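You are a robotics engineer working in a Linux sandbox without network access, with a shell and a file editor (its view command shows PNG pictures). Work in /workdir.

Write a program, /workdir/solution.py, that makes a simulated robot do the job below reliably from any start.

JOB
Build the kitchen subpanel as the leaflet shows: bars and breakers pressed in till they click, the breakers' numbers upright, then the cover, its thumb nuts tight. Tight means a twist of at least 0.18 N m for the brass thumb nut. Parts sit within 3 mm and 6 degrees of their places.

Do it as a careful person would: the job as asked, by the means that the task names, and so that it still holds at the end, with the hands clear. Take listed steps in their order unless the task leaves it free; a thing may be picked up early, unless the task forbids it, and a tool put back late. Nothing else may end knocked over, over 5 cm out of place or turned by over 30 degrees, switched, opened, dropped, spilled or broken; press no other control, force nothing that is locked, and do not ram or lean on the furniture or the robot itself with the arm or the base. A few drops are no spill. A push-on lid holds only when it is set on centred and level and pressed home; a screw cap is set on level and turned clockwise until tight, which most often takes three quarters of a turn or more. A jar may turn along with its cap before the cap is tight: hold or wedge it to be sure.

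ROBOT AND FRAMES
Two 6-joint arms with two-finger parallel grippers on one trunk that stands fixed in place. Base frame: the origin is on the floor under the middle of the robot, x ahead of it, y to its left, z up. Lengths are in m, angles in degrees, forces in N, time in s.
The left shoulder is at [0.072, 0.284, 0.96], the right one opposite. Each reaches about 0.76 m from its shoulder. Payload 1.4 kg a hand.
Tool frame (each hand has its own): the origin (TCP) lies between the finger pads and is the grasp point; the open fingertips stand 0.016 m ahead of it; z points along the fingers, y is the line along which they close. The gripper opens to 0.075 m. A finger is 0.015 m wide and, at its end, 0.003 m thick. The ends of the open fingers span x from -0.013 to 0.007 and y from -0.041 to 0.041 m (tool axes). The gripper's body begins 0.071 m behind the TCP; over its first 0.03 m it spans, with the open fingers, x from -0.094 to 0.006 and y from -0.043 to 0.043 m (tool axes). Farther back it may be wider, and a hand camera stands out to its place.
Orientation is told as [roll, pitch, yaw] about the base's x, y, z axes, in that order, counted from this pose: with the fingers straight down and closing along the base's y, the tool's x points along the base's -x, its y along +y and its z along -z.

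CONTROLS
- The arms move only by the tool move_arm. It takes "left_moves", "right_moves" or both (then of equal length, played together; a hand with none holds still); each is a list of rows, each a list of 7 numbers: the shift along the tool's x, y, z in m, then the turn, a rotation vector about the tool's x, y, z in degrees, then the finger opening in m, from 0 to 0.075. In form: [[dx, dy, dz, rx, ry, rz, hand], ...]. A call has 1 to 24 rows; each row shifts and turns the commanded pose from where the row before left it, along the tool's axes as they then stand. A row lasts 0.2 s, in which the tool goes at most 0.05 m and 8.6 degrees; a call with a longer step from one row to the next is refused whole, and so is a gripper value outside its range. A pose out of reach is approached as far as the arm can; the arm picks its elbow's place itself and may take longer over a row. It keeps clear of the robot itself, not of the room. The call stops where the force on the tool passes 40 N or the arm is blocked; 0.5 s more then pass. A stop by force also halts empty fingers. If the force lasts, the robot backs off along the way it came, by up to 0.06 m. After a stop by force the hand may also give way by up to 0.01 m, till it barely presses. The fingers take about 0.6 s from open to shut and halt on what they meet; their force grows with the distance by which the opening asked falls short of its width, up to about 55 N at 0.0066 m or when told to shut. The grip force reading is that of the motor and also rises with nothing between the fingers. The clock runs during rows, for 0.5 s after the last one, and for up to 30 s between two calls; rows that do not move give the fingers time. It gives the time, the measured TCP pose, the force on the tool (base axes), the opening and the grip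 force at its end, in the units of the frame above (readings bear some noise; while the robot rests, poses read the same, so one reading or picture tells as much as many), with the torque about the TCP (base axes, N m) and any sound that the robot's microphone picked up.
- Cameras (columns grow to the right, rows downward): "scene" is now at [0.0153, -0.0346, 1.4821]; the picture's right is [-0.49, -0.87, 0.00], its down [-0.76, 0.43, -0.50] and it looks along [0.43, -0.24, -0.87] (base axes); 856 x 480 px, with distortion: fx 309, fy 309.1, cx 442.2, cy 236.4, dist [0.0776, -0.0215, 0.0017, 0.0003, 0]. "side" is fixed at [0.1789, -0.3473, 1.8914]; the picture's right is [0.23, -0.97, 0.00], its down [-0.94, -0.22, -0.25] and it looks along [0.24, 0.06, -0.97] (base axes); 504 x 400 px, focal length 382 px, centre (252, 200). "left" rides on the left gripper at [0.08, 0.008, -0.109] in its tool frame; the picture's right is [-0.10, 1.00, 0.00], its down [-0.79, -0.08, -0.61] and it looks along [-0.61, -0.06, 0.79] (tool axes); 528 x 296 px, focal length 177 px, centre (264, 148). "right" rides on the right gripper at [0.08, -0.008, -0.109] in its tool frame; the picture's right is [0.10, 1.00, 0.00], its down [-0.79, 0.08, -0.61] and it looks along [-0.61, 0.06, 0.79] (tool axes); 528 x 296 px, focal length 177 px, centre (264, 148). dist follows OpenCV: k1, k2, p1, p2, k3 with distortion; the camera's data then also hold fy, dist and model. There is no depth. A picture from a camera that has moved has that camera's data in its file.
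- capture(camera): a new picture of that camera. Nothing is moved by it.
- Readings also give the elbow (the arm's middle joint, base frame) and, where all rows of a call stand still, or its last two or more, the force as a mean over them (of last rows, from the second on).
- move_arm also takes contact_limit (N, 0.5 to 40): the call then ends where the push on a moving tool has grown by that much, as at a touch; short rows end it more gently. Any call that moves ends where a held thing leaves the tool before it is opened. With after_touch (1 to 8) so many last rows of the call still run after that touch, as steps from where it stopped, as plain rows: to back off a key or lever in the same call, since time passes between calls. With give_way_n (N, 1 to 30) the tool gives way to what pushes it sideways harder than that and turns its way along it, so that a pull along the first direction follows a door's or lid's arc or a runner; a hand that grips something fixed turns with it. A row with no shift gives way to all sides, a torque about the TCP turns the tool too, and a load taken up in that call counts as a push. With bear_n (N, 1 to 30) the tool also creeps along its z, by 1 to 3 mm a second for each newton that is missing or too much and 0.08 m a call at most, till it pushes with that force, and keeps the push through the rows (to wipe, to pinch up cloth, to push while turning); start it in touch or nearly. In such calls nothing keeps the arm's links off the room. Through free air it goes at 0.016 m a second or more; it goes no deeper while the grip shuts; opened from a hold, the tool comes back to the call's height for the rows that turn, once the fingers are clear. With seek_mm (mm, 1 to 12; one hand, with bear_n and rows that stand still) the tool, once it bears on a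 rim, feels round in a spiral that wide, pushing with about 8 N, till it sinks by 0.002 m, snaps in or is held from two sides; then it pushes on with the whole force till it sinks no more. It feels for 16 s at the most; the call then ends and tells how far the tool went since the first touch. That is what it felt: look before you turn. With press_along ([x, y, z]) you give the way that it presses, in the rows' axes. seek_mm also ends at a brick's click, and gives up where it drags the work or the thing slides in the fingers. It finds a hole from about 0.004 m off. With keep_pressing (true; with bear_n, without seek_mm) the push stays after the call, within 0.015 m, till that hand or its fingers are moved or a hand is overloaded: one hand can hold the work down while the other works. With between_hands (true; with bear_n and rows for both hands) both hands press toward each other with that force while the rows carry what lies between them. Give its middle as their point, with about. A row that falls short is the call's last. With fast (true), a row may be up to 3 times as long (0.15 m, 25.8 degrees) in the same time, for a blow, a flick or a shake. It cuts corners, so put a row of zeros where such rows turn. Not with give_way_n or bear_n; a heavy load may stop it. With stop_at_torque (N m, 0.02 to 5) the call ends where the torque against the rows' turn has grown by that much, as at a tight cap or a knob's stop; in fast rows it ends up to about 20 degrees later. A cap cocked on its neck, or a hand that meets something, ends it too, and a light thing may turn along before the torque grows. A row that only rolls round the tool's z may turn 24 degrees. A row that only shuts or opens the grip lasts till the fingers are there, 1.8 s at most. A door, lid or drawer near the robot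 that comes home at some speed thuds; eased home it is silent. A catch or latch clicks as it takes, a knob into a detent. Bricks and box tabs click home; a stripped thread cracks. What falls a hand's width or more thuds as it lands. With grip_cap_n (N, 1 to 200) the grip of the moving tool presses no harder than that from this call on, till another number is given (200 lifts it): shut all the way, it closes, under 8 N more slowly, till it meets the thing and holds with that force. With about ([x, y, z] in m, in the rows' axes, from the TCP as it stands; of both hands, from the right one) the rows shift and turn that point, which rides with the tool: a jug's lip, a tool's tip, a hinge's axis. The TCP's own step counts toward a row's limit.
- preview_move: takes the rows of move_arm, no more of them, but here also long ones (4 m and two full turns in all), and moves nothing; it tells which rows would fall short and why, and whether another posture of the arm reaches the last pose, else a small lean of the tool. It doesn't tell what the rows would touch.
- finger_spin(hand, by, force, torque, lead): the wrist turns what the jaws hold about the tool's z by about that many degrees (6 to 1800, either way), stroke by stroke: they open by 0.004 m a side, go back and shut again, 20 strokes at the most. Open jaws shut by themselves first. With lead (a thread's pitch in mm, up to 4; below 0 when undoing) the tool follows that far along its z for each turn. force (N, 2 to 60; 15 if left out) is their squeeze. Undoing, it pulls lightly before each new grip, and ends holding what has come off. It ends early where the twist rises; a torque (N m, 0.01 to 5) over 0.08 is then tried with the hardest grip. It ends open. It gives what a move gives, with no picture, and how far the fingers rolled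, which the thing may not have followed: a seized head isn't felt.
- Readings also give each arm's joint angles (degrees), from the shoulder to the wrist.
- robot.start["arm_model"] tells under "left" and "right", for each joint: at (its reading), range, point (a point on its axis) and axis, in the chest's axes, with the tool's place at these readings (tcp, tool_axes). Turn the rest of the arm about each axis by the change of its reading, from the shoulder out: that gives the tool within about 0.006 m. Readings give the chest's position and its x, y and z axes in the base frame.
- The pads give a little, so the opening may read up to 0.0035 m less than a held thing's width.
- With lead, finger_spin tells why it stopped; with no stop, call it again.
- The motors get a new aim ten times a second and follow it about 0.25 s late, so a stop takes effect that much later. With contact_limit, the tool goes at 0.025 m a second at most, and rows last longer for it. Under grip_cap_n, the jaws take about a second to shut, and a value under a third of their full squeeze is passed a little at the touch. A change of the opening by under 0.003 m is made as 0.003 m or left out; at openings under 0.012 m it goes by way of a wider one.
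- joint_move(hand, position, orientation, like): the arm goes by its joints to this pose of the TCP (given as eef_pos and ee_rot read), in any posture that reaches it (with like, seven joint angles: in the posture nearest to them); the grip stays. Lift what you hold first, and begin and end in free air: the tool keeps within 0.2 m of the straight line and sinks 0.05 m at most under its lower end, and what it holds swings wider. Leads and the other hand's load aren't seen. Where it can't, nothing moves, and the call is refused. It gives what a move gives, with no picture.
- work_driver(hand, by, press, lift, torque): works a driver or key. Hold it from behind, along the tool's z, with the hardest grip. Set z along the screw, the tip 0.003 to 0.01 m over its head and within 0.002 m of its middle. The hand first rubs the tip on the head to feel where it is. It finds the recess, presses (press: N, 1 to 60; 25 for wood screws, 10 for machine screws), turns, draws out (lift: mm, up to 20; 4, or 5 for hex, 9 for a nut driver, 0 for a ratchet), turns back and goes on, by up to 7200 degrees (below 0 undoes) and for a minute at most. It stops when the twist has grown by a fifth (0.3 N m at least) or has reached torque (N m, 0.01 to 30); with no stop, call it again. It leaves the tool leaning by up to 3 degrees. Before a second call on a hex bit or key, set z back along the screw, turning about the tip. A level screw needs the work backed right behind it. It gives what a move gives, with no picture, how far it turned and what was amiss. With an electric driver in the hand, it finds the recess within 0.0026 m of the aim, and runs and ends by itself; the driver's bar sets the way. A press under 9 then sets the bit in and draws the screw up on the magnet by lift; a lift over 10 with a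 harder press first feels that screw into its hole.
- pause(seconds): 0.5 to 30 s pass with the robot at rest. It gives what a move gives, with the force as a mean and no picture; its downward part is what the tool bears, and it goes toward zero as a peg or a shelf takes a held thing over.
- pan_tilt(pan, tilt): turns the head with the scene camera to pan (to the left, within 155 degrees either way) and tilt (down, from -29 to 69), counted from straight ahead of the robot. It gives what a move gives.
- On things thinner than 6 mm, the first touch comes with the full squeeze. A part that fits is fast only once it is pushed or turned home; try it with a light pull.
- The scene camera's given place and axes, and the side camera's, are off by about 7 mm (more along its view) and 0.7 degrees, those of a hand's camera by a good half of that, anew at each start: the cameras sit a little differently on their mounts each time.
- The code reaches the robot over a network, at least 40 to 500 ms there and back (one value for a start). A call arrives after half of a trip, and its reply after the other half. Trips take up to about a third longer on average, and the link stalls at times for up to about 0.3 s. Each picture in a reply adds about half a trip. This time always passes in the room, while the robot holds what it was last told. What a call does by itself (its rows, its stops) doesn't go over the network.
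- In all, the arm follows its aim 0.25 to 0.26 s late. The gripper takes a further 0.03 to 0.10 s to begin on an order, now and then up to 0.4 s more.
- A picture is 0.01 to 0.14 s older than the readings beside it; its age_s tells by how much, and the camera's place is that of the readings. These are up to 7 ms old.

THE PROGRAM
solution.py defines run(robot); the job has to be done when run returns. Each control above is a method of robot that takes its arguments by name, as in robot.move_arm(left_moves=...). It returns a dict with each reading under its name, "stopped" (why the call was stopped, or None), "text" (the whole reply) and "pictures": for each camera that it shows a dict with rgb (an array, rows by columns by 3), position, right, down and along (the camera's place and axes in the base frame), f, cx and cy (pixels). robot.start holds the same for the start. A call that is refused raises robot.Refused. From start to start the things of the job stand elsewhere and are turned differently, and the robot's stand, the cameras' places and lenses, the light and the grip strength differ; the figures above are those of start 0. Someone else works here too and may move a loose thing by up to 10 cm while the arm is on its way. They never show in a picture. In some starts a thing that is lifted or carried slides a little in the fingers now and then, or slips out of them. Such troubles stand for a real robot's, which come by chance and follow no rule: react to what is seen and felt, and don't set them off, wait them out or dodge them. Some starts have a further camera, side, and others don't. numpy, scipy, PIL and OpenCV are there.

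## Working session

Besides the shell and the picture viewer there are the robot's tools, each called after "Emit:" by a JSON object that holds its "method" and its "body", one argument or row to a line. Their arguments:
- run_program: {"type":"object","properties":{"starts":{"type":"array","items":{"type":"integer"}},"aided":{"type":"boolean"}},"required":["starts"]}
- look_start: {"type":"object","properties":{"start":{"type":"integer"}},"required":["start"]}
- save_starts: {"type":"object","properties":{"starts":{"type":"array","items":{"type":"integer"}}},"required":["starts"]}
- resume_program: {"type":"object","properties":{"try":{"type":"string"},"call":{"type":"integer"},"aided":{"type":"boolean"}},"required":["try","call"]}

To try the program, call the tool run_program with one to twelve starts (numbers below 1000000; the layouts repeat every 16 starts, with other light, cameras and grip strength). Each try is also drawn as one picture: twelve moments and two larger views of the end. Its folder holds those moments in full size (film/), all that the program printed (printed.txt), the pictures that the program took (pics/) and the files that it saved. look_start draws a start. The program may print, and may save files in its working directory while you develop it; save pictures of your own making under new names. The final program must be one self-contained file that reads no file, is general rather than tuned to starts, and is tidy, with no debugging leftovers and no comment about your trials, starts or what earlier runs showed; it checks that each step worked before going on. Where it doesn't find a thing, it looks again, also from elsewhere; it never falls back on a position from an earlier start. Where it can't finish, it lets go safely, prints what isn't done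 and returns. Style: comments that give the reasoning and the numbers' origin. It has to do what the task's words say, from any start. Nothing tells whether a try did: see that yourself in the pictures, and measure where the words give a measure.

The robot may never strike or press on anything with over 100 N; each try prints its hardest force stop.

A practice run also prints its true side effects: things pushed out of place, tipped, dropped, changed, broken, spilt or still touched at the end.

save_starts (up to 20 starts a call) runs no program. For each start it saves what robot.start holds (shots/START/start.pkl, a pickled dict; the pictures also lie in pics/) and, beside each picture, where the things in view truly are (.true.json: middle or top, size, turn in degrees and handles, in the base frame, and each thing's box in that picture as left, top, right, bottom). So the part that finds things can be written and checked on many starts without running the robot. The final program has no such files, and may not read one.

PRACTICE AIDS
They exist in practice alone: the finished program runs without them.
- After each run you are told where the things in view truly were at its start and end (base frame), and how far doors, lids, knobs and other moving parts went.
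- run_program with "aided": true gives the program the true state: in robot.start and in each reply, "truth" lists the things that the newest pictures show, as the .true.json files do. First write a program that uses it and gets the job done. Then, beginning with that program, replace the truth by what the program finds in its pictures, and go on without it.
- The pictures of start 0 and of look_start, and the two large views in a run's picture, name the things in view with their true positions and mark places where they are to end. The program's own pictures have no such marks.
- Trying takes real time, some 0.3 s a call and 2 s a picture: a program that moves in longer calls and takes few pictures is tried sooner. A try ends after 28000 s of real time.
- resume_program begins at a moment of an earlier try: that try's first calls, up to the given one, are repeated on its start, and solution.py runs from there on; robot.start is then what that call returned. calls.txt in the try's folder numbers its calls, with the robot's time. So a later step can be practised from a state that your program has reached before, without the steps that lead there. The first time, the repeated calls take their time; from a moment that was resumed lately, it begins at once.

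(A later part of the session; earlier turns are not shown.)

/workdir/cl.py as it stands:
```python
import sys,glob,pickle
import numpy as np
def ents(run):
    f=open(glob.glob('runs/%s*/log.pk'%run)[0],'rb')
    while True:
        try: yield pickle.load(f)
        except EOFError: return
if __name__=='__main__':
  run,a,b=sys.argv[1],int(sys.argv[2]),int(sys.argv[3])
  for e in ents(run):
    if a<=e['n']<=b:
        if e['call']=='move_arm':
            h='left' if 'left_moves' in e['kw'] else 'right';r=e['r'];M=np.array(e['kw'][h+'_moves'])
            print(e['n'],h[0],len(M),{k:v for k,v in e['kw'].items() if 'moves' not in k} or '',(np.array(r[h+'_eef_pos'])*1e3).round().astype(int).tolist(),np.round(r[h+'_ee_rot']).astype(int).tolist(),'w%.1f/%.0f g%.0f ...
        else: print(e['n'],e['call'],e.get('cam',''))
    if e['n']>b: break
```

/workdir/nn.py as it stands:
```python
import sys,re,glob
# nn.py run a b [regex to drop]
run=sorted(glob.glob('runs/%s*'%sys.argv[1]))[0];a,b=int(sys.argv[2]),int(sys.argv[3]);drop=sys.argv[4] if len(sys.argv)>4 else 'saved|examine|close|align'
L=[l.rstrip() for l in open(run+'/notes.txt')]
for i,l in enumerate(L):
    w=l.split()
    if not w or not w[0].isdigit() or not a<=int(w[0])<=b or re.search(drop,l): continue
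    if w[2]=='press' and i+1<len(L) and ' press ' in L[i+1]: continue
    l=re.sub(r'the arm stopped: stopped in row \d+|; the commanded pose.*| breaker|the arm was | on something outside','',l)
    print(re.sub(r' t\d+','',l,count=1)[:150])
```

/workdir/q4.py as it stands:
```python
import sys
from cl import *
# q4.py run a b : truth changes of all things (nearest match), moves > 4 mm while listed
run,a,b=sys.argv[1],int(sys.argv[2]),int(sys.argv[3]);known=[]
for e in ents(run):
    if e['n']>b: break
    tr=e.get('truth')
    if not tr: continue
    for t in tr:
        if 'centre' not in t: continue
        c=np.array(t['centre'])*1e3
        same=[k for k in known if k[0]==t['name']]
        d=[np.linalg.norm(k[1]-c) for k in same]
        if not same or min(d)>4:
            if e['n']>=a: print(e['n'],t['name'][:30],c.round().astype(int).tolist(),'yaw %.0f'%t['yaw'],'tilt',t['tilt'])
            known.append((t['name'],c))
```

```bash
cd /workdir && cat src/search.py
```

```text
from cell import *

BENCH_TOP = [block("bench", (1000 * BENCH_FRONT, 215), (-660, 600), (-1, 0))]
# The cartons are masked with 15 mm to spare: a yellow one's edge would pass for brass.
CLUTTER = FURNISHINGS + [(FURNISHINGS[-1][0] - 0.015, FURNISHINGS[-1][1] + 0.015)]
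FAR = 9.0


def head_picture(cell, pan, park=True):
    for arm in cell.arms if park else ():
        cell.park(arm)
    cell.robot.pan_tilt(pan=float(pan), tilt=52)
    cam = Camera(cell.robot, "scene")
    for arm in cell.arms:
        joints = chain(arm.hand, arm.joints())
        links = np.concatenate([np.linspace(a[:3, 3], b[:3, 3], 5) for a, b in zip(joints, joints[1:])])
        cover_up(cam.hidden, cam, [([block("body", 60, 60, 60)], pose(p)) for p in links])
    return cam


def find_box(cell):
    """Finds the box by its copper and its edges. Its pose as the head camera gives it anchors all that follows."""
    look, rng = Look(BOX, "copper"), np.random.default_rng(0)
    for pan in (-5, -30, 20, -15, 10):
        cam = head_picture(cell, pan)
        P = cam.on_plane(np.stack(np.meshgrid(np.arange(cam.w), np.arange(cam.h)), -1), BENCH)
        cam.free = FAR * (1 - cam.hidden) * (np.abs(P[..., 0] - 0.58) < 0.33) * (np.abs(P[..., 1]) < 0.75)
        # Wherever the robot stands, the strip 0.4 to 0.64 m ahead of it is mostly bare bench.
        weigh_colours(cam, bench_colour(cam.image[(np.abs(P[..., 0] - 0.52) < 0.12) & (np.abs(P[..., 1]) < 0.9)]))
        seeds = look.seeds([cam], [np.eye(4)], 12000, rng)
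        seeds = seeds[seeds[:, 0, 0] > 0.85]
        if len(seeds):
            rough = look.climb([cam], seeds, rng)[0][0]
            root = diagonal(np.zeros((6, 0)), np.diag([0.008, 0.008, 0.004, 0.003, 0.003, 0.04]))
            fit = max((Fit(cam, [(BOX, pose(shift) @ rough)], [0], [0], root, BENCH)
                       for shift in ((0, 0, 0), (0, 0.012, 0), (0, -0.012, 0), (-0.008, 0, 0))), key=lambda f: f.share[0])
            if fit.share[0] > 0.45:
                T = fit.things[0][1]
                cell.box = pose((*T[:2, 3], BENCH), rot(2, logm(T[:3, :3])[2]))
                cam.T = cell.box @ inv(T) @ cam.T
                return cam
    return None


def head_view(cell, turn, park=True):
    """A picture from the head, turned by so many degrees from the box, with the camera's pose corrected by the box."""
    cam = head_picture(cell, np.degrees(np.arctan2(cell.box[1, 3], cell.box[0, 3])) + turn, park)
    shapes, things = cell.scene()
    Fit(cam, shapes, [k for k, t in enumerate(things) if t is None or t.home], [], loose(0.005, 0.5), BENCH)
    return cam


def hand_view(cell, arm, target, eye):
    """A picture from a hand; target and eye are in the box's frame."""
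    joints = cell.viewpoint(arm, apply(cell.box, target), apply(cell.box, eye))
    if joints is None:
        return []
    cell.travel(arm, joints)
    cam = arm.picture()
    cell.locate(arm, cam)
    return [cam]


def claim(cell, cam, *without):
    """Frees those pixels of a picture for the search that show bench top, or parts other than those known."""
    first = cam.bench is None
    if first:
        cam.bench = cover_up(np.zeros_like(cam.hidden), cam, [(BENCH_TOP, cell.box)]) * (1 - cam.hidden)
        cam.bench *= 1 - cover_up(np.zeros_like(cam.hidden), cam, [(CLUTTER + [block("steel", 103, 153, (0, RIM))], cell.box)])
    known = [([(lo - 0.002, hi + 0.002) for lo, hi, *_ in t.kind.blocks], t.T) for t in cell.things if t.T is not None and t not in without and t is not cell.held]
    cam.free, cam.explained = FAR * cam.bench * (1 - cover_up(np.zeros_like(cam.hidden), cam, known)), np.zeros_like(cam.hidden)
    if first:
        # A picture with little bench in it goes by the last one of its camera that had enough.
        if np.count_nonzero(cam.free) > 6000:
            cell.bench_colours[cam.name] = bench_colour(cam.image[cam.free > 0])
        weigh_colours(cam, cell.bench_colours.get(cam.name, COLOURS[0, 0]))


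def explain(cam, shapes, v, u):
    """For these pixels: the depth of the scene of known things, and the odds of the paint that it has there."""
    depth, paint, up, _ = cast(cam.T[:3, 3], cam.rays(np.c_[u, v]), shapes, BENCH)
    # Bench in deep shade looks like a side of it.
    return depth, np.maximum(cam.odds[v, u, 2 * paint + (up < 0.5)], np.where(paint == 0, cam.odds[v, u, 1], -100)) / 100


def claim_all(cell, cam, thing):
    """Frees for the search also what lies in or on the box and the known things."""
    claim(cell, cam, thing)
    shapes = [s for s, t in zip(*cell.scene()) if t is not thing]
    empty = np.zeros_like(cam.hidden)
    mask = cover_up(empty.copy(), cam, [(BENCH_TOP, cell.box)]) * (1 - cover_up(empty, cam, [(CLUTTER, cell.box)])) * (1 - cam.hidden)
    for v, u in np.array_split(np.array(np.nonzero(mask)), 24, 1):
        depth, odds = explain(cam, shapes, v, u)
        cam.free[v, u], cam.explained[v, u] = depth + 0.002, np.maximum(odds, 0)
    # The known things' outlines are uncertain by a pixel.
    cam.explained = cv2.dilate(cam.explained, np.ones((2, 2)))


def detect(cell, cams, thing, near=None, within=0.15, askew=False):
    """The best-supported poses for a thing, the best first: resting on the bench, or with askew tilted and up to 8 cm higher."""
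    # Only a fall leaves a thing in one of its dear ways to rest.
    look, rests, rng = look_of(thing.name), thing.kind.rests[thing.strayed | (thing.kind.fees < 1)], np.random.default_rng(0)
    for cam in cams:
        (claim_all if askew else claim)(cell, cam, thing)
    if askew:
        tilts = Rotation.from_rotvec(rng.normal(size=(3000, 3)) * rng.uniform(0, 0.5, (3000, 1))).as_matrix()
        rests = pose(rng.uniform(0, 0.08, (3000, 1)) * (0, 0, 1), tilts) @ rng.choice(rests, 3000)
    seeds = look.seeds(cams, rests, 15000 if askew else 3000, rng)
    if "nut" in thing.name:
        # How a flat nut is turned makes no odds; this way its many turns don't crowd out the other ways to lie.
        flat = np.abs(seeds[:, 2, 2]) > 0.999
        seeds[flat, :3, :3] = rot(1, np.pi * (seeds[flat, 2, 2] < 0))
    if near is not None:
        seeds = seeds[np.linalg.norm(apply(seeds, look.middle[None])[:, 0] - near, axis=1) < within]
    # No thing stands inside another: its core, 8 mm in from each face, has to be clear of them all.
    core = look.middle + np.maximum(thing.kind.size / 2 - 0.008, 0) * (np.indices((3, 3, 3)).reshape(3, -1).T - 1)
    seeds = seeds[clearance(apply(seeds, core), np.zeros(len(core)), cell.solids(thing)[1:]) > -0.008 * askew]
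    if near is None:
        for name, middle in cell.phantoms:
            seeds = seeds[(name != thing.name) | (np.linalg.norm(apply(seeds, look.middle[None])[:, 0] - middle, axis=1) > 0.025)]
    if not len(seeds):
        return []
    poses, scores, agreements = look.climb(cams, seeds, rng)
    for keep in (24, 6) if askew else ():
        seeds = np.concatenate([poses, seeds])
        poses, scores, agreements = look.climb(cams, seeds, rng, keep, (0, 0, 0))
    return list(poses[(agreements > (0.1 if askew else 0.2)) & (scores > 0.6 * scores[0])])


def weigh_poses(cell, arm, cam, thing, poses):
    """Draws the scene pixel by pixel with the thing at each pose.

    Returns per pose: by how much it beats the scene without the thing, per pixel of it, and the number of those pixels."""
    mask = cover_up(np.zeros_like(cam.hidden), cam, [([(thing.shape.low, thing.shape.high)], T) for T in poses]) * (1 - cam.hidden)
    step = int(mask.sum() / 4000) + 1
    v, u = np.argwhere(mask)[::step].T
    behind, without = explain(cam, [s for s, t in zip(*cell.scene(cam, arm)) if t is not thing], v, u)
    rows = []
    for T in poses:
        dist, paint, up, which = cast(cam.T[:3, 3], cam.rays(np.c_[u, v]), [(thing.shape, T)], BENCH)
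        front = (which == 0) & (dist < behind)
        rows.append((step * (cam.odds[v, u, 2 * paint + (up < 0.5)] / 100 - without)[front].sum(), step * front.sum()))
    return np.array(rows, float).T


def judge(cell, arm, cam, thing, poses, shift=0.004, turn=4, colours=1.0):
    """Fits a thing's edges to a picture from each of the poses.

    Returns the fitted poses, their merits (the colours weighted so), and whether both colours and edges bear each out."""
    old, found, shares = thing.T, [], np.zeros(len(poses))
    for k, thing.T in enumerate(poses):
        shares[k] = cell.refit(arm, cam, thing, shift, turn, 0 if thing.resting else turn + 1).share.max()
        found.append(thing.T)
    thing.T = old
    gains, areas = weigh_poses(cell, arm, cam, thing, found)
    cell.last_judge = gains / (areas + 1), areas, shares  #dev
    # A bar has so many edges that up to half of them find a match in a wrong pose.
    least = [0.56 if "bar" in thing.name and not thing.kind.resting(T) else 0.3 for T in found]
    borne = (areas > 150) & (shares > least) & (gains / (areas + 1) + 2 * shares > 1.1)
    # Colours that fit with next to no edges are those of some other thing.
    return np.array(found), colours * gains / (areas.max() + 1) + shares - (shares < 0.2), borne


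def alight(cell, cam, thing, T):
    """The nearest pose along the line of sight at which a thing at T comes to touch: one picture hardly tells its distance."""
    ray, depths = apply(T, thing.kind.middle) - cam.T[:3, 3], np.arange(-0.04, 0.04, 0.0015)
    poses, points, solids = pose(np.outer(depths, ray / np.linalg.norm(ray))) @ T, thing.shape.points[::3], cell.solids(thing)
    # A breaker's foot has a slot for its blade.
    solids[1] = [b for b in box_blocks() if "breaker" not in thing.name or PAINTS[b[2]] != "copper"], cell.box
    free = clearance(apply(poses, points), np.zeros(len(points)), solids, 0.003) > -0.0012
    touches = np.nonzero(free[:-1] & ~free[1:])[0]
    return poses[touches[np.abs(depths[touches]).argmin()]] if len(touches) else T


def grope(cell, arm, cam, thing, poses):
    """The pose, near the given ones, of a thing that may lie askew; None if the picture bears none out."""
    def turned(T, axis, angles):
        middle = apply(T, thing.kind.middle)
        return [pose(middle, expm(rad(angle) * axis)) @ pose(-middle) @ T for angle in angles]

    T, long, best = poses[0], thing.kind.size.argmax(), (-np.inf,)
    # Most often it has rolled over, or slid along its length.
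    for rolls, turns, slides in (((30, -30, 65, -65), (), (9, -9)), ((20, -20, 55, -55), (12, -12), ()), ((15, -15), (8, -8), (10, -10))):
        poses = [*poses, *turned(T, T[:3, long], rolls), *turned(T, np.eye(3)[2], turns), *[pose(s * T[:3, long] / 1000) @ T for s in slides]]
        found, merits, borne = judge(cell, arm, cam, thing, [T] + [alight(cell, cam, thing, T) for T in poses], 0.004, 6, 0.25)
        order = np.argsort(-merits)
        best = max(best, (merits[order[0]], found[order[0]], borne[order[0]]), key=lambda option: option[0])
        T, poses = best[1], found[order[:3]]
    note("grope", thing.name, "%.2f" % best[0], best[2], fmt(six(inv(cell.box) @ T), 0), truly(cell, thing, T))  #dev
    show(cell, cam, [T], thing)  #dev
    return T if best[2] else None


def examine_askew(cell, arm, cam, thing):
    """Sets the pose of a thing that may lie askew by a close picture. Returns whether it is there."""
    T = grope(cell, arm, cam, thing, [thing.T] + detect(cell, [cam], thing, thing.middle, 0.04, True)[:4])
    thing.T = thing.T if T is None else T
    return T is not None


def lookalikes(thing, poses, cam):
    """The poses and those that colours hardly tell from them: a breaker's or fallen nut's ends swapped, a lying bar rolled over."""
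    kind, eye, found = thing.kind, cam.T[:3, 3], list(poses)
    for T in poses:
        if "breaker" in thing.name:
            found.append(T @ pose(R=rot(2, np.pi)))
        elif "nut" in thing.name and thing.strayed:
            found.append(T @ pose(kind.middle, rot(0, np.pi)) @ pose(-kind.middle))
        elif "bar" in thing.name and kind.resting(T) and kind.rest(T) < 3:
            # Each shows its upper face at the same place in the picture.
            ray = apply(T, kind.middle) * (1, 1, 2) - (0, 0, BENCH) - eye
            for rest in kind.rests[:3]:
                top = eye + ray * (BENCH + 2 * apply(rest, kind.middle)[2] - eye[2]) / ray[2]
                found.append(pose((*top[:2], BENCH), rot(2, np.arctan2(-T[0, 1], T[1, 1]))) @ rest)
    found, distinct = np.array(found), []
    middles = apply(found, kind.middle[None])[:, 0]
    for k, T in enumerate(found):
        if not (kind.alike(found[distinct], T) & (np.linalg.norm(middles[distinct] - middles[k], axis=1) < 0.004)).any():
            distinct.append(k)
    return found[distinct]


def decide(thing, poses, merits):
    """The number of the best pose. One view may not show which way a thing lies, so what earlier ones showed counts too."""
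    merits = merits + (0 if thing.T is None else thing.lead * thing.kind.alike(poses, thing.T))
    merits -= 0.05 * (thing.kind.fees[thing.kind.rest(poses)] > 1)
    best = merits.argmax()
    thing.lead = min(merits[best] - merits[~thing.kind.alike(poses, poses[best])].max(initial=-9), 0.1 if thing.T is None else 0.25)
    return best


def examine(cell, arm, cam, thing, reach=0.02):
    """Sets a thing's pose by a close picture, seeking it within this reach. Returns whether it is there."""
    if not thing.resting and examine_askew(cell, arm, cam, thing):
        return True
    poses = lookalikes(thing, [thing.T] + detect(cell, [cam], thing, thing.middle, reach)[:4], cam)
    poses, merits, borne = judge(cell, arm, cam, thing, poses)
    k = decide(thing, poses, merits)
    note("examine", thing.name, *[fmt(v, 2) for v in cell.last_judge[::2]], fmt(cell.last_judge[1][k], 0), k, borne[k], fmt(six(inv(thing.T) @ poses[k]), 0), "lead %.2f" % thing.lead)  #dev
    show(cell, cam, [poses[k]], thing)  #dev
    thing.T = poses[k] if borne[k] else thing.T
    return borne[k]


def confirm(cell, cams, thing, poses):
    """The best of the poses at the first place where one of the three pictures that show most of it bears that out; or None."""
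    while poses:
        middles = apply(np.array(poses), thing.kind.middle[None])[:, 0]
        near = np.linalg.norm(middles - middles[0], axis=1) < 0.03
        shown = np.array([look_of(thing.name).score([cam], poses[0][None])[1][0] for cam in cams])
        rivals = lookalikes(thing, np.array(poses)[near], cams[shown.argmax()])
        verdicts = [judge(cell, None, cams[k], thing, rivals) for k in np.argsort(-shown)[:3] if shown[k]]
        best = decide(thing, rivals, sum((merits for _, merits, _ in verdicts), np.zeros(len(rivals))))
        for found, _, borne in verdicts:
            if borne[best]:
                return found[best]
        if not thing.kind.resting(poses[0]) and (T := grope(cell, None, cams[shown.argmax()], thing, rivals)) is not None:
            return T
        poses = list(np.array(poses)[~near])
    return None


def refit_held(cell, arm, cam):
    """Finds the held thing's pose in the fingers. Returns the share of its edges that were found.

    Between flat pads it stays within a millimetre or two of where it was gripped, unless its weight has drawn it down."""
    thing, rng, tool = cell.held, np.random.default_rng(0), cam.T @ inv(arm.mount)
    shapes, things = cell.scene(cam, arm)
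    k, gripped = things.index(thing), tool @ inv(cell.anchor)
    claim(cell, cam)
    cam.free = FAR * (1 - cam.hidden)
    downs = np.linspace(cell.down, -tool[2, :3], 9) * (1, 0, 1)
    downs /= np.linalg.norm(downs, axis=1, keepdims=True)
    shifts = (rot(1, rng.normal(size=1500) * 0.1) @ rng.choice(downs, 1500)[..., None])[..., 0] * rng.uniform(0.005, 0.035, (1500, 1))
    slides = tool @ pose(PAD + shifts, rot(1, rng.normal(size=1500) * 0.05)) @ pose(-PAD) @ inv(cell.anchor)
    # A bar's screws repeat every 10 mm, so it may have been gripped that far from where it seemed to be.
    firm = [gripped @ pose((0, y, 0)) for y in (0, 0.01, -0.01)[:3 if "bar" in thing.name and abs(cell.anchor[1, 1]) < 0.5 else 1]]
    starts = firm + [tool @ inv(cell.grasp)] * cell.slid + list(foremost(slides, look_of(thing.name).score([cam], slides)[0], 3, 0.006))
    poses, shares, doubts = [], [], []
    for n, T in enumerate(starts):
        grasp, shapes[k] = inv(T) @ tool, (thing.shape, T)
        # Blur makes a thing look nearer or farther, so along the line of sight a picture hardly outweighs the pose at the grip.
        ray = (cam.T[:3, 3] - apply(T, thing.kind.middle)) @ T[:3, :3]
        slide = 0.0016 * (np.eye(3) - 0.5 * np.outer(ray, ray) / (ray @ ray)) if n < len(firm) else 0.003 * np.eye(3)
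        turn = grasp[:3, :3] * rad([0.7, 3, 0.7])
        root = np.block([[slide @ grasp[:3, :3] * (1, 0.25, 1), np.cross(apply(grasp, PAD), turn.T).T], [np.zeros((3, 3)), turn]])
        fit = Fit(cam, shapes, [k], [k], diagonal(np.zeros((6, 0)), root), BENCH)
        moved = inv(tool) @ fit.things[k][1] @ cell.anchor
        shift = (apply(moved, PAD) - PAD) * (1, 0, 1)
        along = (downs @ shift).max()
        doubt = 2 * logm(moved[:3, :3])[1] ** 2
        if n < len(firm):
            doubt += 0.08 * bool(n) + 0.02 * (np.linalg.solve(root, fit.x[6:])[:3] ** 2).sum()
        else:
            doubt += 0.15 if along > 0.003 and np.sqrt(shift @ shift - along ** 2 + 1e-12) < 0.002 + 0.2 * along else np.inf
        poses.append(fit.things[k][1]), shares.append(fit.share[k]), doubts.append(doubt)
    gains, areas = weigh_poses(cell, arm, cam, thing, poses)
    best = (gains / (areas.max() + 1) + shares - doubts).argmax()
    cell.last_held = (gains / (areas.max() + 1), np.array(shares), np.array(doubts), [inv(tool) @ T for T in poses], best)  #dev
    cell.grasp, cell.slid = inv(poses[best]) @ tool, int(best >= len(firm))
    if not cell.slid:
        cell.anchor = inv(firm[best]) @ tool
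    return shares[best]


def survey_views(cell):
    """Pictures of the whole bench, in sets, each from other places than the one before."""
    left, right = cell.arms
    for shift in (0, 0.06, -0.05):
        cams = [head_view(cell, -18 + 250 * shift)]
        for arm, spots in ((left, ((0.14, 0.05), (-0.17, 0))), (right, ((0.14, -0.1), (0.08, -0.33), (-0.12, -0.42), (-0.16, -0.2)))):
            for x, y in spots:
                cams += hand_view(cell, arm, (x, y + shift, 0), (x - 0.03, y + 2 * shift, 0.26))
        yield cams


def vanished(cell, cams):
    """The loose things in whose place the pictures show mostly bench. One that is there gains 0.2 to 1.7 a pixel."""
    things = [t for t in cell.things if t.T is not None and not t.home and t is not cell.held and t.resting]
    sums = np.zeros((len(things), 2))
    for cam in cams:
        claim(cell, cam)
        for t, total in zip(things, sums):
            gain, area = weigh_poses(cell, None, cam, t, [t.T])[:, 0]
            # A view of less than its smallest face tells little.
            if area > np.sort(t.kind.size)[:2].prod() * cam.f.prod() / ((t.middle - cam.T[:3, 3]) ** 2).sum():
                total += gain, area
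    note("review", len(cams), "%.2f" % min((g / a for g, a in sums if a > 60), default=9), [(t.name, fmt(t.middle[:2] * 1e3, 0), "%.2f" % (g / a), truly(cell, t, t.T)) for t, (g, a) in zip(things, sums) if a > 60 and g < -0.2 * a])  #dev
    return [t for t, (gain, area) in zip(things, sums) if area > 60 and gain < -0.2 * area]


def find_missing(cell, cams, guess=False):
    """Looks in the pictures for each thing whose pose isn't known. One that has strayed may also lie askew or in the box.

    With guess, the likeliest pose will do where the pictures bear none out."""
    # One that has been moved unseen would be taken for the one that is sought.
    for thing in vanished(cell, cams):
        thing.T, thing.strayed = None, True
    for thing in cell.things:
        if thing.T is None:
            poses = detect(cell, cams, thing)[:4]
            T = confirm(cell, cams, thing, poses)
            if T is None and thing.strayed:
                askew = detect(cell, cams, thing, askew=True)[:4]
                T, poses = confirm(cell, cams, thing, askew), poses + askew
            if thing.strayed or T is None: note("find", thing.name, T is not None, len(poses), fmt(six(inv(cell.box) @ (poses[0] if T is None else T)), 0) if poses else "")  #dev
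            thing.T = poses[0] if T is None and guess and poses else T
            for cam in cams[-1:] if thing.strayed and thing.T is not None else (): show(cell, cam, [thing.T], thing)  #dev
    return all(thing.T is not None for thing in cell.things)


def survey(cell, cams=()):
    """Looks over the bench till all things are found."""
    cams = list(cams)
    for k, more in enumerate(survey_views(cell)):
        cams = cams[-12:] + more
        if find_missing(cell, cams, k > 0):
            break


def look_again(cell, arm, thing, centre):
    """Finds a thing that is not where it was: first from above that place, then over the whole bench."""
    thing.T, thing.strayed, cams, (x, y, _) = None, True, [], apply(inv(cell.box), centre)
    for dx, dy in ((-0.03, 0), (-0.08, 0.1), (-0.08, -0.1)):
        cams += hand_view(cell, arm, (x, y, 0), (x + dx, y + dy, 0.27))
    unknown = [t for t in cell.things if t.T is None and t is not thing]
    find_missing(cell, cams)
    if any(t.T is None and t not in unknown for t in cell.things):
        survey(cell, cams)


def glance(cell):
    """Checks from the head that the loose things are still in their places, and finds those that have been moved."""
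    for thing in vanished(cell, [head_view(cell, -18, False)]):
        if thing.T is not None:
            look_again(cell, min(cell.arms, key=lambda arm: np.linalg.norm(thing.middle - BASE[arm.hand])), thing, thing.middle)
```

```bash
cd /workdir && grep -n "rests\b\|\.rest(" src/plan.py src/work.py src/colours.py src/devlog.py | cut -c1-170; sed -n 215,406p src/plan.py
```

```text
src/plan.py:32:    points = kind.footprint(kind.rest(poses[0]))
src/plan.py:51:    stops = [(spots @ pose(R=rot(2, rad(np.arange(0, 360, 30)))) @ T).reshape(-1, 4, 4) for T in kind.rests]
src/plan.py:78:    usable = kind.clear[kind.rest(poses)]
src/plan.py:170:    """What straight pulls with a fingertip on top can do to a part that rests at T: (pose after, start, end) for each.
src/plan.py:173:    rest = kind.rests[kind.rest(T)]
src/plan.py:199:    """The cost of the easiest grasp on a thing that rests at T."""
src/plan.py:201:    g = kind.clear[kind.rest(T)]
src/plan.py:263:    kind, rest = thing.kind, thing.kind.rests[thing.kind.rest(thing.T)]
src/work.py:41:        # That the thing rests on the bench tells the camera's height and tilt, also where the box is out of sight.
src/work.py:471:                # It rests on a stud's tip: it feels round under a light push, till the hole comes by.
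src/colours.py:119:    def seeds(self, cams, rests, count, rng):
src/colours.py:128:                T = pose((0, 0, BENCH), rot(2, rng.uniform(-np.pi, np.pi, n))) @ rng.choice(rests, n)
src/devlog.py:54:def restof(k,T): return 'USSEEX'[int(np.argmax(k.rests[:,2,:3]@T[2,:3]))]

    parents, seen = [(0.0, thing.T, None)], set()
    for _ in range(3):
        children = []
        for cost, T, first in parents:
            children += [(cost + 1 + 6 * np.linalg.norm(pull[2] - pull[1]), first or pull, pull) for pull in pulls(kind, T, solids)]
        fresh, best = [], (most, None)
        for cost, first, pull in sorted(children, key=lambda child: child[0]):
            key = tuple((pull[0][:2] / (0.4, 0.4, 0.4, 0.02)).round().ravel())
            if key not in seen and cost < best[0] - 0.5 and len(fresh) < 500:
                seen.add(key), fresh.append((cost, first, pull))
                # The swing is uncertain by some ten degrees.
                middle = apply(pull[0], kind.middle)
                for turn in (0, -0.2, 0.2):
                    if cost < best[0]:
                        cost += effort(cell, thing, pose(middle, rot(2, turn)) @ pose(-middle) @ pull[0], solids) / 2
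                if cost < best[0]:
                    best = min(best, (cost + hand_cost(*pull) / 2, first), key=lambda option: option[0])
        if best[1] is not None:
            note("pull", thing.name, "%.1f" % best[0], thing.pulled, len(without))  #dev
            return best[1]
        parents = [(cost + hand_cost(*pull) / 2, pull[0], first) for cost, first, pull in (fresh[k] for k in rng.permutation(len(fresh))[:16])]
        parents = [parent for parent in parents if parent[0] < most - 2]
    return None


def behind(cell, thing):
    """Whether a thing lies on the bench behind the box, or by one of its far corners."""
    x, y, _ = apply(inv(cell.box), thing.middle)
    return thing.resting and x > 0.1 and abs(y) < 0.2


def remoteness(cell, kind, poses):
    """How far a part at each of these poses has yet to be pushed: from behind and beside the box, off the back edge, to an arm."""
    middles = apply(poses, kind.middle[None])[:, 0]
    x, y, _ = apply(inv(cell.box), middles).T
    rays = [(middles - base) @ (1, 1j, 0) for base in BASE.values()]
    # A leaning hand takes a long part best where that points at the arm.
    across = np.ptp(kind.size) * poses[:, :3, kind.size.argmax()] @ (1, 1j, 0)
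    reach = np.min([np.maximum(np.abs(ray), 0.5) + np.abs((across / ray).imag * ray) for ray in rays], 0)
    aside = np.hypot(np.maximum(np.abs(x) - 0.1, 0), np.maximum(np.abs(y) - 0.15, 0))
    return reach + 1.5 * (x > 0.1) * np.maximum(0.23 - np.abs(y), 0) + 2 * np.maximum(x - 0.17, 0) + 3 * np.maximum(0.045 - aside, 0)


def shoves(cell, thing):
    """The best straight pushes on a thing with an upright face 2 cm wide. Each is tried out as meant, and 5 mm to either side.

    Each is (the face's normal, its place every 3 cm of the way, the gain up to there, the loose parts in the way)."""
    kind, rest = thing.kind, thing.kind.rests[thing.kind.rest(thing.T)]
    level, half = thing.T @ inv(rest), (np.abs(rest[:3, :3]) @ kind.size)[:2] / 2
    others = [t for t in cell.things if t.T is not None and not t.home and t not in (thing, cell.held) and t.name != "cover"]
    solids = cell.solids(thing, *others)
    # Places and directions on the bench are complex numbers here, in the thing's frame as it lies.
    grid = lattice((*-half, 0), (*half, 0), 0.005)[::2, :2]
    outward = np.sign(grid) * (np.abs(grid) > half - 1e-6) @ (1, 1j)
    rim, outward = grid[outward != 0] @ (1, 1j), outward[outward != 0]
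    angles, slants, sides, errors = np.mgrid[0:360:10, -20:21:20, -30:31:10, -5:6:5].reshape(4, -1)
    normal, way = np.exp(1j * rad([angles, angles + slants]))
    ahead = rim / way[:, None] - 0.001j * sides[:, None]
    face = (np.where(np.abs(ahead.imag) < 0.025, ahead.real, 0).min(1) - 0.012 + 0.001j * sides) * way
    middle, spin, holds, free = 0 * way, 1 + 0 * way, np.ones(len(way), bool), np.ones(len(way), bool)
    least, far = min(room_at(kind, thing.T[None], solids)[0] - 0.001, 0.002), remoteness(cell, kind, thing.T[None])
    faces, gains, met = [face], [np.zeros(len(way) // 3)], [np.zeros((len(others), len(way)), bool)]
    for _ in range(10):
        for _ in range(6):
            face = face + 0.005 * way
            P = (spin[:, None] * rim + (middle - face)[:, None]) / normal[:, None] - 0.001j * errors[:, None]
            depths = np.where(np.abs(P.imag) < 0.01, np.maximum(-P.real, 0), 0)
            # The deepest point goes with the face, till the face's edge slides off a side that is 45 degrees aslant.
            depth, lever, side = depths.max(1), spin * rim[depths.argmax(1)], spin * outward[depths.argmax(1)] / way
            holds &= (depth == 0) | (np.abs(side) > 1.1) | (side.real < -0.7)
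            step = way * depth * holds
            turn = np.exp(1j * (step * lever.conj()).imag / (half @ half + np.abs(lever) ** 2))
            middle, spin = middle + step + lever * (1 - turn), spin * turn
        poses = level @ pose(np.c_[middle.real, middle.imag, 0 * sides], rot(2, np.angle(spin))) @ rest
        free &= room_at(kind, poses, solids) > least
        met.append(met[-1] | np.reshape([room_at(kind, poses, [None, (t.kind.blocks, t.T)]) < 0.008 for t in others], met[0].shape))
        # To take a part out of the way is worth 4 cm.
        gain = np.where(free, far - remoteness(cell, kind, poses) - 0.04 * met[-1].sum(0), -1)
        faces.append(face), gains.append(gain.reshape(-1, 3).mean(1) - 0.002 * len(faces))
    gains, found = np.array(gains), []
    for k in gains.max(0).reshape(36, -1).argmax(1) + np.arange(36) * (gains.shape[1] // 36):
        count = gains[:, k].argmax() + 1
        points = np.r_[normal[3 * k], np.array(faces)[:count, 3 * k]]
        points = np.c_[points.real, points.imag, np.zeros(count + 1)]
        blocking = [t for t, hit in zip(others, met[count - 1][:, 3 * k:3 * k + 3]) if hit.any()]
        found.append((level[:3, :3] @ points[0], apply(level, points[1:]), gains[:count, k], blocking))
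    return sorted((shove for shove in found if shove[2][-1] > 0.02), key=lambda shove: -shove[2][-1])[:10]


def rakings(cell, thing, rake, shove, grasps, arms):
    """Ways to make a push with the broad side of another part, held by one of these grasps, as far as the arm gets.

    Each is (cost, arm, number of the grasp, the rake's poses along the way); the best come first."""
    normal, path, gains, blocking = shove
    solids, corners, found = cell.solids(thing, rake, *blocking), rake.kind.outline, []
    # The side stays upright, or it would ride up on the thing; about its normal the rake may tilt as it likes.
    facing = rot(2, np.arctan2(normal[1], normal[0])) @ rot(0, rad(np.arange(0, 360, 15)))
    R = (facing[:, None] @ rot(2, rad([0, 180]) - rad(90) * rake.kind.size.argmin())).reshape(-1, 3, 3)
    P = corners @ R.transpose(0, 2, 1)
    low = np.ma.masked_where(np.repeat(P[..., 2:] > P[..., 2:].min(1, keepdims=True) + 0.01, 3, 2), P)
    feet = np.c_[low.mean(1).data[:, :2], P[..., 2].min(1)] + normal * rake.kind.size.min() / 2
    narrow = 2 * np.maximum(1 - (low * np.cross(normal, (0, 0, 1))).sum(2).ptp(1).data / 0.04, 0)
    poses = pose(path[:, None] - feet, R)
    room = clearance(apply(poses.reshape(-1, 4, 4), corners), np.zeros(len(corners)), solids[1:]).reshape(len(path), -1)
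    room[0] = np.minimum(room[0], clearance(apply(poses[0], corners), np.zeros(len(corners)), [(thing.kind.blocks, thing.T)]))
    for arm in arms:
        r, g = np.nonzero(((R[:, None] @ grasps[:, :3, 2:3])[..., 2, 0] < -0.25) & (room[0] > 0.004)[:, None])
        cost, best = np.zeros(len(r)), {}
        for k in range(len(path)):
            tools = poses[k, r] @ grasps[g]
            here = strain(*arm.solve(tools)) + crowding(room[k, r] / 2)
            for some in np.array_split(np.nonzero(here < 6)[0], len(r) // 2000 + 1):
                if len(some):
                    here[some] += crowding(hand_gap(tools[some], 0.025, solids + [(thing.kind.blocks, thing.T)] * (k == 0)) / 2.5)
            keep = np.argsort(np.maximum(cost, here))[:min((here < 6).sum(), 400)]
            r, g, cost = r[keep], g[keep], np.maximum(cost, here)[keep]
            for total, n, m in zip(cost + narrow[r] + 25 * (0.6 - gains[k]), r, g) if gains[k] > 0.02 else ():
                best[m] = min(best.get(m, (np.inf,)), (total, arm, m, poses[:k + 1, n]), key=lambda option: option[0])
            if not len(r):
                break
        found += best.values()
    return sorted(found, key=lambda option: option[0])


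def plan_raking(cell, thing):
    """The push that best fetches a thing, the part to make it with, and the steps that bring that there; or None."""
    rakes = [t for t in cell.things if t.T is not None and not t.home and t is not thing and t.name.endswith(("bar", "breaker"))]
    # Of each shape, the one that is easiest to take.
    rakes = {tuple(t.kind.size): t for t in sorted(rakes, key=lambda t: -effort(cell, t, t.T, cell.solids(t)))}.values()
    choices = []
    for shove in shoves(cell, thing) if rakes else ():
        for rake in rakes:
            if rake not in shove[3] and all(25 * (0.6 - shove[2][-1]) < choice[0][0][0] - 1 for choice in choices):
                options = rakings(cell, thing, rake, shove, rake.kind.tools, cell.arms)[:40]
                choices += [(options, shove, rake)] * bool(options)
    best = np.inf, None
    for options, shove, rake in sorted(choices, key=lambda choice: choice[0][0][0])[:4]:
        allowed = np.zeros((2, len(options), len(rake.kind.tools)), bool)
        for k, (_, arm, g, _) in enumerate(options):
            allowed[cell.arms.index(arm), k, g] = True
        goals, fees = np.array([option[3][0] for option in options]), np.array([option[0] for option in options])
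        cost, steps = plan(cell, rake, up(goals, 0.003), 3 * fees, None, allowed, shove[3]) if 3 * fees[0] + 2 < best[0] else best
        best = (cost, (shove, rake, steps)) if cost < best[0] else best
    return best[1]


def seat(x, y, z):
    return pose(np.array([x, y, z]) / 1000)


def blade(k):
    return seat(0, (4.5 - k) * PITCH, TRAY_FLOOR)


# The leaflet's steps 2 to 8: each part and its seat in the box's frame. Blades count from the left.
LEAFLET = ([("ground bar", seat(*POCKETS[0][:2], POCKET_FLOOR))] + [("neutral bar", seat(x, y, POCKET_FLOOR)) for x, y, _ in POCKETS[1:]]
           + [("green breaker", blade(3.5))] + [("red breaker", blade(k)) for k in (0, 5, 6)]
           + [("blue breaker", blade(k)) for k in (1, 7, 9)] + [("white breaker", blade(k)) for k in (2, 8)]
           + [("cover", seat(0, 0, RIM))] + [("thumb nut", seat(x, y, RIM + 2)) for x, y in STUDS])


# A breaker's dark body looks this much farther from the robot than it is.
LOOKS_FARTHER = 0.0012
# A nut drops down its stud till it is six turns of 1 mm from the cover.
THREAD, TURNS = 0.0056, 6


def neighbours(cell, S, width):
    """The sides (1 left, -1 right) on which a breaker of this width has a fitted one next to its seat, the nearer arm's first."""
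    offsets = [(inv(S) @ t.T)[1, 3] for t in cell.things if t.home and "breaker" in t.name]
    return sorted((np.sign(y) for y in offsets if abs(y) < width / 2 + 0.03), reverse=bool(S[1, 3] > 0))


def rolled(S, side, depth, roll, gap=0.0):
    """A breaker rolled towards one side: its low edge so deep under that neighbour's top, its face so far from it."""
    edge = pose((0, side * 0.0123, 0))
    return S @ pose((0, side * (0.0008 - gap - depth * np.tan(rad(roll))), NOSE / 1000 - depth)) @ edge @ pose(R=rot(0, -side * rad(roll))) @ inv(edge)


def goals_for(cell, name, S):
    """The poses in which a part may be let go over its seat S, a fee for each, and the move back to where it comes from."""
    kind = KINDS[name]
    if "bar" in name:
        # Beyond the upright hand's reach a bar goes in tilted on its near edge; under 31 degrees it falls onto its foot.
        tilts, edge = np.arange(0, 25, 4), pose((-0.007, 0, 0))
        poses = S @ pose(np.outer(tilts > 0, (-0.001, 0, 0))) @ edge @ pose(R=rot(1, -rad(tilts))) @ inv(edge)
        return (poses[:, None] @ kind.turns).reshape(-1, 4, 4), np.repeat((tilts / 12) ** 2, 2), pose((0, 0, 0.012))
    if "breaker" in name:
        sides, goal = neighbours(cell, S, kind.size[1]), up(S, 0.014)
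        return goal[None], np.zeros(1), (rolled(S, sides[0], -0.012, 7) if len(sides) == 2 else up(S, 0.05)) @ inv(goal)
    return up(S, 0.002 if name == "cover" else THREAD) @ kind.turns, np.zeros(len(kind.turns)), pose((0, 0, 0.025))
```

```bash
cd /workdir && python nn.py 049_start147 700 1240 'saved|align|landed|fingertip|close|review|examine|carry|gripped|down|next' | cut -c1-150 | head -70; python q4.py 049_start147 730 1240 | cut -c1-150 | head -30
```

```text
706 find neutral bar True 6 [-158 -491 52 -38 -88 148]
706 plan neutral bar E[384 -605]-rx39/30-U
709 grope neutral bar 0.73 False [-152 -487 30 -42 -84 149]
709 grope neutral bar 0.73 False [-152 -487 30 -42 -84 149]
715 grope neutral bar 0.52 False [-150 -488 29 -20 -83 153]
715 find neutral bar False 5 [-139 -487 35 -53 -90 90]
730 find neutral bar True 1 [-147 -501 0 0 0 164]
732 plan neutral bar U[400 -606]-rx20/20-U
744 watch [11.3 9.5 22.0 2.9 -2.7 0.2] held 0.25 [-1.3 0.1 -0.5 0.2 2.4 0.3]  1366 0.60 T[0.2 -9.8 0.1]
749 watch [-0.9 -0.6 -4.7 -0.1 0.3 0.4] held 0.26 [-1.3 0.4 -0.6 0.3 2.3 0.5]  1435 0.56 T[-0.2 -9.9 0.6]
757 worked [6.1 -6.5 6.4 5.3]
758 watch [1.0 6.7 4.5 -2.5 -0.5 0.9] held 0.31 [2.1 0.3 1.1 0.3 -0.6 0.4]  1320 0.55 T[0.1 -13.2 0.5]
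760 watch [-1.2 0.6 -3.8 0.2 0.3 0.6] held 0.27 [2.2 0.4 1.0 0.4 -0.2 0.3]  1428 0.55 T[0.0 -13.1 -0.3]
762 watch [0.8 0.1 2.3 0.3 -0.5 -0.3] held 0.23 [2.1 0.2 1.1 0.3 -0.3 0.4]  1454 0.58 T[0.2 -13.6 -0.3]
770 worked [2.9 -2.9 0.6 -0.5]
771 watch [4.8 1.3 -28.6 -1.0 -0.5 -1.8] held 0.69 [-7.3 -0.5 -32.0 0.4 -1.0 -0.0] slid 1507 0.56 T[-0.7 -14.5 34.6]
776 watch [-1.0 -1.7 35.5 1.7 -0.5 0.8] held 0.30 [2.4 -0.4 1.8 -0.2 0.5 -0.7]  1417 0.60 T[1.0 -13.4 -0.5]
780 watch [0.4 -0.9 -0.3 -2.3 0.2 -0.2] held 0.26 [2.2 -0.4 1.4 -0.2 -1.6 -0.7]  1426 0.55 T[0.5 -12.1 0.2]
787 worked [4.3 -3.8 2.3 1.4]
788 watch [0.9 1.6 4.6 -3.7 -0.2 0.9] held 0.25 [2.8 0.3 1.4 0.2 -2.7 0.4]  1396 0.56 T[0.1 -13.4 0.4]
793 seated [0.4 -0.0 0.7 -3.5 -0.8 1.9] [0.07 0.05 0.06] [0.25 0.27 0.24] False right lean 18 T[-0.2 -12.7 2.3]
793 seated [-0.2 -12.6 2.9 -3.2 -0.9 2.2] [0.06 0.05 0.06] [0.27 0.27 0.32] False right lean 18 T[0.4 -0.1 0.1]
793 grope neutral bar 1.00 False [-78 59 24 -1 -36 -0] T[16.9 -13.4 5.6]
793 NOT FAST neutral bar
799 grope neutral bar 0.43 False [-235 267 22 35 -66 154] T[163.1 -212.2 9.4]
799 grope neutral bar 0.49 False [-218 246 65 69 19 -15] T[148.5 -188.7 -29.4]
799 grope neutral bar 0.51 False [-212 212 81 26 -92 135] T[142.4 -154.9 -46.6]
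799 find neutral bar False 4 [-243 262 36 -99 74 -119]
814 grope neutral bar 0.57 False [-245 274 7 -29 -18 177] T[180.4 -225.5 20.8]
814 grope neutral bar 0.38 False [-260 327 14 -10 72 -15] T[314.8 -79.2 -8.6]
814 grope neutral bar -0.82 False [-251 244 28 8 73 -115] T[179.3 -188.0 5.1]
814 find neutral bar False 5 [218 -202 35 -70 -67 67]
833 grope neutral bar 0.49 False [-265 316 30 45 62 65] T[186.0 -270.0 4.9]
833 grope neutral bar 0.52 False [-246 277 12 29 34 -173] T[181.7 -226.2 16.9]
833 grope neutral bar 0.47 False [-234 314 37 -110 -54 80] T[311.8 -66.3 -24.9]
833 find neutral bar False 7 [40 359 7 14 -89 14]
835 plan neutral bar S[604 146]-ly40/40-S-ry50/40-U-rx10/11-U
847 watch [4.4 3.5 31.7 -0.0 -1.2 0.2] held 0.94 [0.4 -0.0 -0.1 0.2 -0.0 -0.4]  323 0.57 T[0.5 0.9 -0.5]
870 watch [1.2 2.9 22.8 0.3 0.9 0.0] held 0.78 [0.5 -0.1 0.3 -0.0 0.8 0.1]  0 0.00 T[2.9 1.5 0.2]
888 watch [3.9 4.3 21.1 3.4 -2.2 0.4] held 0.66 [-1.0 -0.1 0.1 0.1 2.7 -0.1]  1506 0.61 T[0.3 -1.5 1.5]
893 watch [5.2 1.1 2.7 1.8 -1.9 0.6] held 0.63 [-1.0 -0.0 0.0 0.1 2.5 0.1]  1504 0.59 T[0.1 -1.5 1.8]
897 watch [5.8 1.8 2.1 2.0 -2.0 0.7] held 0.60 [-1.0 0.0 0.1 0.1 2.6 0.1]  1504 0.57 T[-0.5 -2.1 1.5]
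900 watch [6.3 1.8 2.3 2.1 -2.1 0.7] held 0.61 [-1.0 0.0 0.1 0.1 2.7 0.1]  1503 0.60 T[0.1 -2.1 1.3]
908 worked [5.6 1.2 6.1 5.2]
909 watch [15.4 4.8 4.8 1.9 -3.6 0.7] held 0.62 [-1.0 -0.1 0.1 0.1 2.4 0.0]  1444 0.57 T[0.1 -2.3 1.8]
915 watch [4.8 1.3 3.0 0.1 -0.7 0.4] held 0.65 [-1.0 -0.0 0.1 0.1 2.3 0.1]  1508 0.60 T[0.3 -1.9 1.5]
920 watch [2.5 1.1 4.1 0.3 -0.1 -0.3] held 0.64 [-1.0 -0.1 0.1 0.2 2.4 -0.1]  1508 0.59 T[-0.5 -1.8 1.3]
925 watch [0.7 1.3 4.9 0.3 0.2 -0.2] held 0.62 [-1.0 -0.0 0.1 0.1 2.4 -0.0]  1500 0.59 T[0.3 -1.9 1.5]
932 worked [6.4 3.1 8.3 6.5]
933 watch [6.8 7.0 15.7 1.8 -1.3 -0.1] held 0.64 [-1.0 -0.1 0.1 0.2 2.6 -0.1]  1491 0.60 T[0.3 -1.5 0.9]
940 watch [-3.6 1.4 7.3 -0.0 -0.2 0.8] held 0.68 [-1.1 -0.1 0.1 0.0 2.6 0.0]  1508 0.61 T[-0.3 -1.1 1.2]
943 watch [-3.8 1.4 7.3 0.0 -0.2 0.3] held 0.67 [-1.1 -0.1 0.1 -0.0 2.7 -0.0]  1531 0.61 T[-0.1 -2.1 1.2]
946 watch [-3.8 1.3 7.4 -0.1 -0.2 0.4] held 0.65 [-1.2 -0.1 0.1 0.0 2.8 -0.0]  1530 0.59 T[-0.2 -2.1 1.1]
952 worked [7.2 3.0 7.1 5.6]
953 watch [-16.5 3.3 18.3 1.2 1.9 1.0] held 0.73 [-1.5 -0.2 0.2 -0.1 3.7 -0.2]  1563 0.59 T[-0.0 -1.2 1.2]
954 SETBACK neutral bar the bar doesn't find its pocket
959 watch [-5.3 1.1 28.8 0.5 1.1 -0.3] held 0.71 [-1.5 -0.2 0.0 -0.3 3.3 -0.3]  0 0.00 T[2.1 4.3 0.2]
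968 plan neutral bar U[393 -634]-rx10/11-U
979 watch [5.5 3.2 22.6 3.4 -2.2 0.6] held 0.59 [-1.6 -0.0 -0.3 0.2 2.6 -0.0]  1529 0.60 T[-0.2 -1.4 1.0]
984 watch [1.0 -3.1 -3.4 0.9 -1.4 -0.7] held 0.68 [-1.7 -0.2 -0.3 -0.0 2.6 -0.1]  1509 0.61 T[0.3 -1.5 0.9]
989 watch [-1.4 -0.2 -3.7 0.8 -1.2 0.3] held 0.65 [-1.6 -0.1 -0.3 0.0 2.7 -0.1]  1473 0.60 T[0.6 -1.4 1.3]
996 worked [4.0 -2.7 4.0 2.5]
997 watch [0.5 2.2 2.8 0.9 -1.7 0.2] held 0.61 [-1.7 -0.2 -0.2 -0.1 2.7 -0.1]  1467 0.60 T[-0.3 -1.0 0.8]
1000 stood up [1.3 0.4 0.9 -0.2 -0.4 -0.0] [-15.4 0.7 14.6] spare 53
1004 seated [0.9 -0.7 0.6 -0.7 -1.4 -0.5] [0.91 0.68 0.78] [0.86 0.68 0.66] True right lean 18 T[-0.6 0.5 0.4]
1011 press 23.6 [1 1 -26] [-0.0 0.3] [24 24 23 23 24] None snap
1023 grope neutral bar 0.58 False [-238 324 7 -55 -16 -169] T[143.1 -268.7 -2.0]
1023 grope neutral bar 0.64 True [-223 313 48 -4 37 -0] T[128.1 -256.9 -42.6]
1023 find neutral bar True 8 [-223 313 48 -4 37 -0]
1023 plan neutral bar U[324 208]-ly17/20-U-rx10/10-U
758 short neutral bar [483, -48, 771] yaw -90 tilt 178
771 short neutral bar [486, -55, 772] yaw -92 tilt 179
776 short neutral bar [486, -55, 813] yaw -89 tilt 178
793 short neutral bar [482, -54, 769] yaw -90 tilt 174
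847 grey subpanel cover [451, 234, 740] yaw 178 tilt 0
847 short neutral bar [370, 11, 768] yaw -33 tilt 91
858 short neutral bar [365, 7, 737] yaw -33 tilt 90
870 short neutral bar [393, -620, 765] yaw 120 tilt 2
880 short neutral bar [398, -623, 742] yaw 120 tilt 0
888 short neutral bar [471, -52, 769] yaw -98 tilt 120
893 short neutral bar [472, -47, 768] yaw -99 tilt 117
909 short neutral bar [495, -40, 773] yaw -89 tilt 7
909 short neutral bar [478, -46, 771] yaw -92 tilt 160
920 short neutral bar [486, -40, 784] yaw -90 tilt 5
940 short neutral bar [480, -39, 787] yaw -89 tilt 5
953 short neutral bar [464, -40, 786] yaw -89 tilt 2
959 short neutral bar [393, -624, 771] yaw 120 tilt 3
979 short neutral bar [485, -41, 790] yaw -89 tilt 6
984 short neutral bar [485, -44, 776] yaw -91 tilt 6
984 short neutral bar [462, -43, 745] yaw -90 tilt 0
997 short neutral bar [480, -41, 770] yaw -90 tilt 6
1015 short neutral bar [482, -42, 766] yaw -90 tilt 0
```

```bash
cd /workdir && cat t23.py; cat src/parts.py | sed -n 1,51p
```

```text
from t5 import *
def cams_of(C,run,a,b):
    out=[]
    for e in ents(run):
        if e['n']>b: break
        if e['n']>=a and e['call']=='capture':
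            if e['cam']=='scene':
                cam=Camera(dev.Replay(e),'scene');shapes,things=C.scene();Fit(cam,shapes,[k for k,t in enumerate(things) if t is None or t.home],[],loose(0.005,0.5),BENCH)
            else:
                arm=C.arms[e['cam']=='right'];arm.robot=dev.Replay(e);arm.take(e['last']);arm.fix=np.eye(4);cam=arm.picture();C.locate(arm,cam)
            out.append(cam);last=e
    return out,last
if __name__=='__main__':
  for run,cn,a,b,pick in (('047_start128',246,250,255,lambda t:t.name=='neutral bar' and t.middle[1]<-.15),('047_start136',387,388,406,lambda t:t.name=='neutral bar')):
    C=pickle.load(open('runs/%s/c/%d.cell'%(run,cn),'rb'));cams,e=cams_of(C,run,a,b);old=[t.T for t in C.things]
    for t in C.things:
        if pick(t) and not t.home: t.T=None;t.strayed=True
    t0=time.time();print(len(cams),find_missing(C,cams),'%.0f s'%(time.time()-t0))
    for t,T in zip(C.things,old):
        if t.T is not T: print('  ',t.name,t.T is not None and er(C,t,t.T,e))
from hand import *

# The box, measured in close pictures (mm). Its frame: middle of its foot, x away from the robot, y to the left.
PITCH, TRAY_FLOOR, POCKET_FLOOR, RIM, STUD_TIP = 25.4, 14, 24, 62, 78
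STUDS = [(x, y) for x in (82, -82) for y in (132, -132)]
POCKETS = [(68, 0, 50), (-68, 58, 35), (-68, -58, 35)]  # middle, and half the length of its bar


def box_blocks():
    blocks = frame("steel", 100, 150, (0, RIM), 3)
    blocks += [block("floor", 97, 147, (0, 3)), block("black", 43, 131.6, (3, TRAY_FLOOR))]
    blocks += frame("black", 43, 131.6, (TRAY_FLOOR, 17.5), 4.4) + frame("black", 43, 131.6, (17.5, 20.3), 0.6)
    for x, y in STUDS:
        sx, sy = np.sign(x), np.sign(y)
        blocks += [block("steel", (67 * sx, 97 * sx), (117 * sy, 147 * sy), (RIM - 2, RIM)), disc("tin", x, y, 2.8, (RIM, STUD_TIP))]
    for x, y, half in POCKETS:
        xs, ys = (x - 10.8, x + 10.8), (y - half - 4, y + half + 4)
        blocks += [block("black", xs, ys, (3, POCKET_FLOOR))]
        blocks += frame("black", xs, ys, (POCKET_FLOOR, 24.6), 3.3) + frame("black", xs, ys, (24.6, 27.5), 0.6)
    blocks += [block("copper", (3.8, 24.2), 125.4, (TRAY_FLOOR, TRAY_FLOOR + 0.3))]
    return blocks + [block("copper", 22.5, (y - 0.8, y + 0.8), (TRAY_FLOOR, 26.7)) for y in (np.arange(10) - 4.5) * PITCH]


BOX = Shape(box_blocks(), 0.004)
NOSE = 61  # the height of a breaker's coloured top


def breaker_blocks(paint, poles):
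    """A breaker in its own frame: middle of its foot, x from the toggle towards the number."""
    half, toggle = poles * PITCH / 2 - 0.4, 5.3 + (poles - 1) * PITCH / 2
    return [block("body", 38, half, (0, 45)), block(paint, 20, half, (45, NOSE)), block("black", (-12.8, -5.6), toggle, (NOSE, 69))] + [
        disc("brass", -29, (k - (poles - 1) / 2) * PITCH, 3.5, (45, 45.5)) for k in range(poles)]


def bar_blocks(paint, screw, half):
    """A bar along y, with a screw on top and a hole across every 10 mm."""
    ys = np.arange(10 - half, half, 10)
    return [block("black", 7, half, (0, 7.8)), block(paint, 7, half, (7.8, 24))] + [disc(screw, 0, y, 3.4, (24, 26)) for y in ys] + [
        block("hole", 7.1, (y - 2.1, y + 2.1), (13.7, 17.9), 0) for y in ys]


def cover_blocks():
    blocks = [block("steel", (22.3 * s, 100 * s), 150, (0, 2)) for s in (-1, 1)]
    blocks += [block("steel", 22.3, (128.7 * s, 150 * s), (0, 2)) for s in (-1, 1)]
    blocks += [block("body", (34.5 * s, 45.5 * s), 24.5, (2, 19.5)) for s in (-1, 1)]
    blocks += [block("yellow", (58, 88), 55, (2, 2.1)), block("white", (-88, -58), 55, (2, 2.1))]
    return blocks + [disc("bench", x, y, 3.8, (2, 2.1)) for x, y in STUDS]


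def nut_blocks():
    return [disc("nut", 0, 0, 8, (0, 3.6)), disc("nut", 0, 0, 13, (3.6, 15)), *[disc("hole", 0, 0, 3.3, (z, z + 0.1)) for z in (-0.1, 15)]]
```

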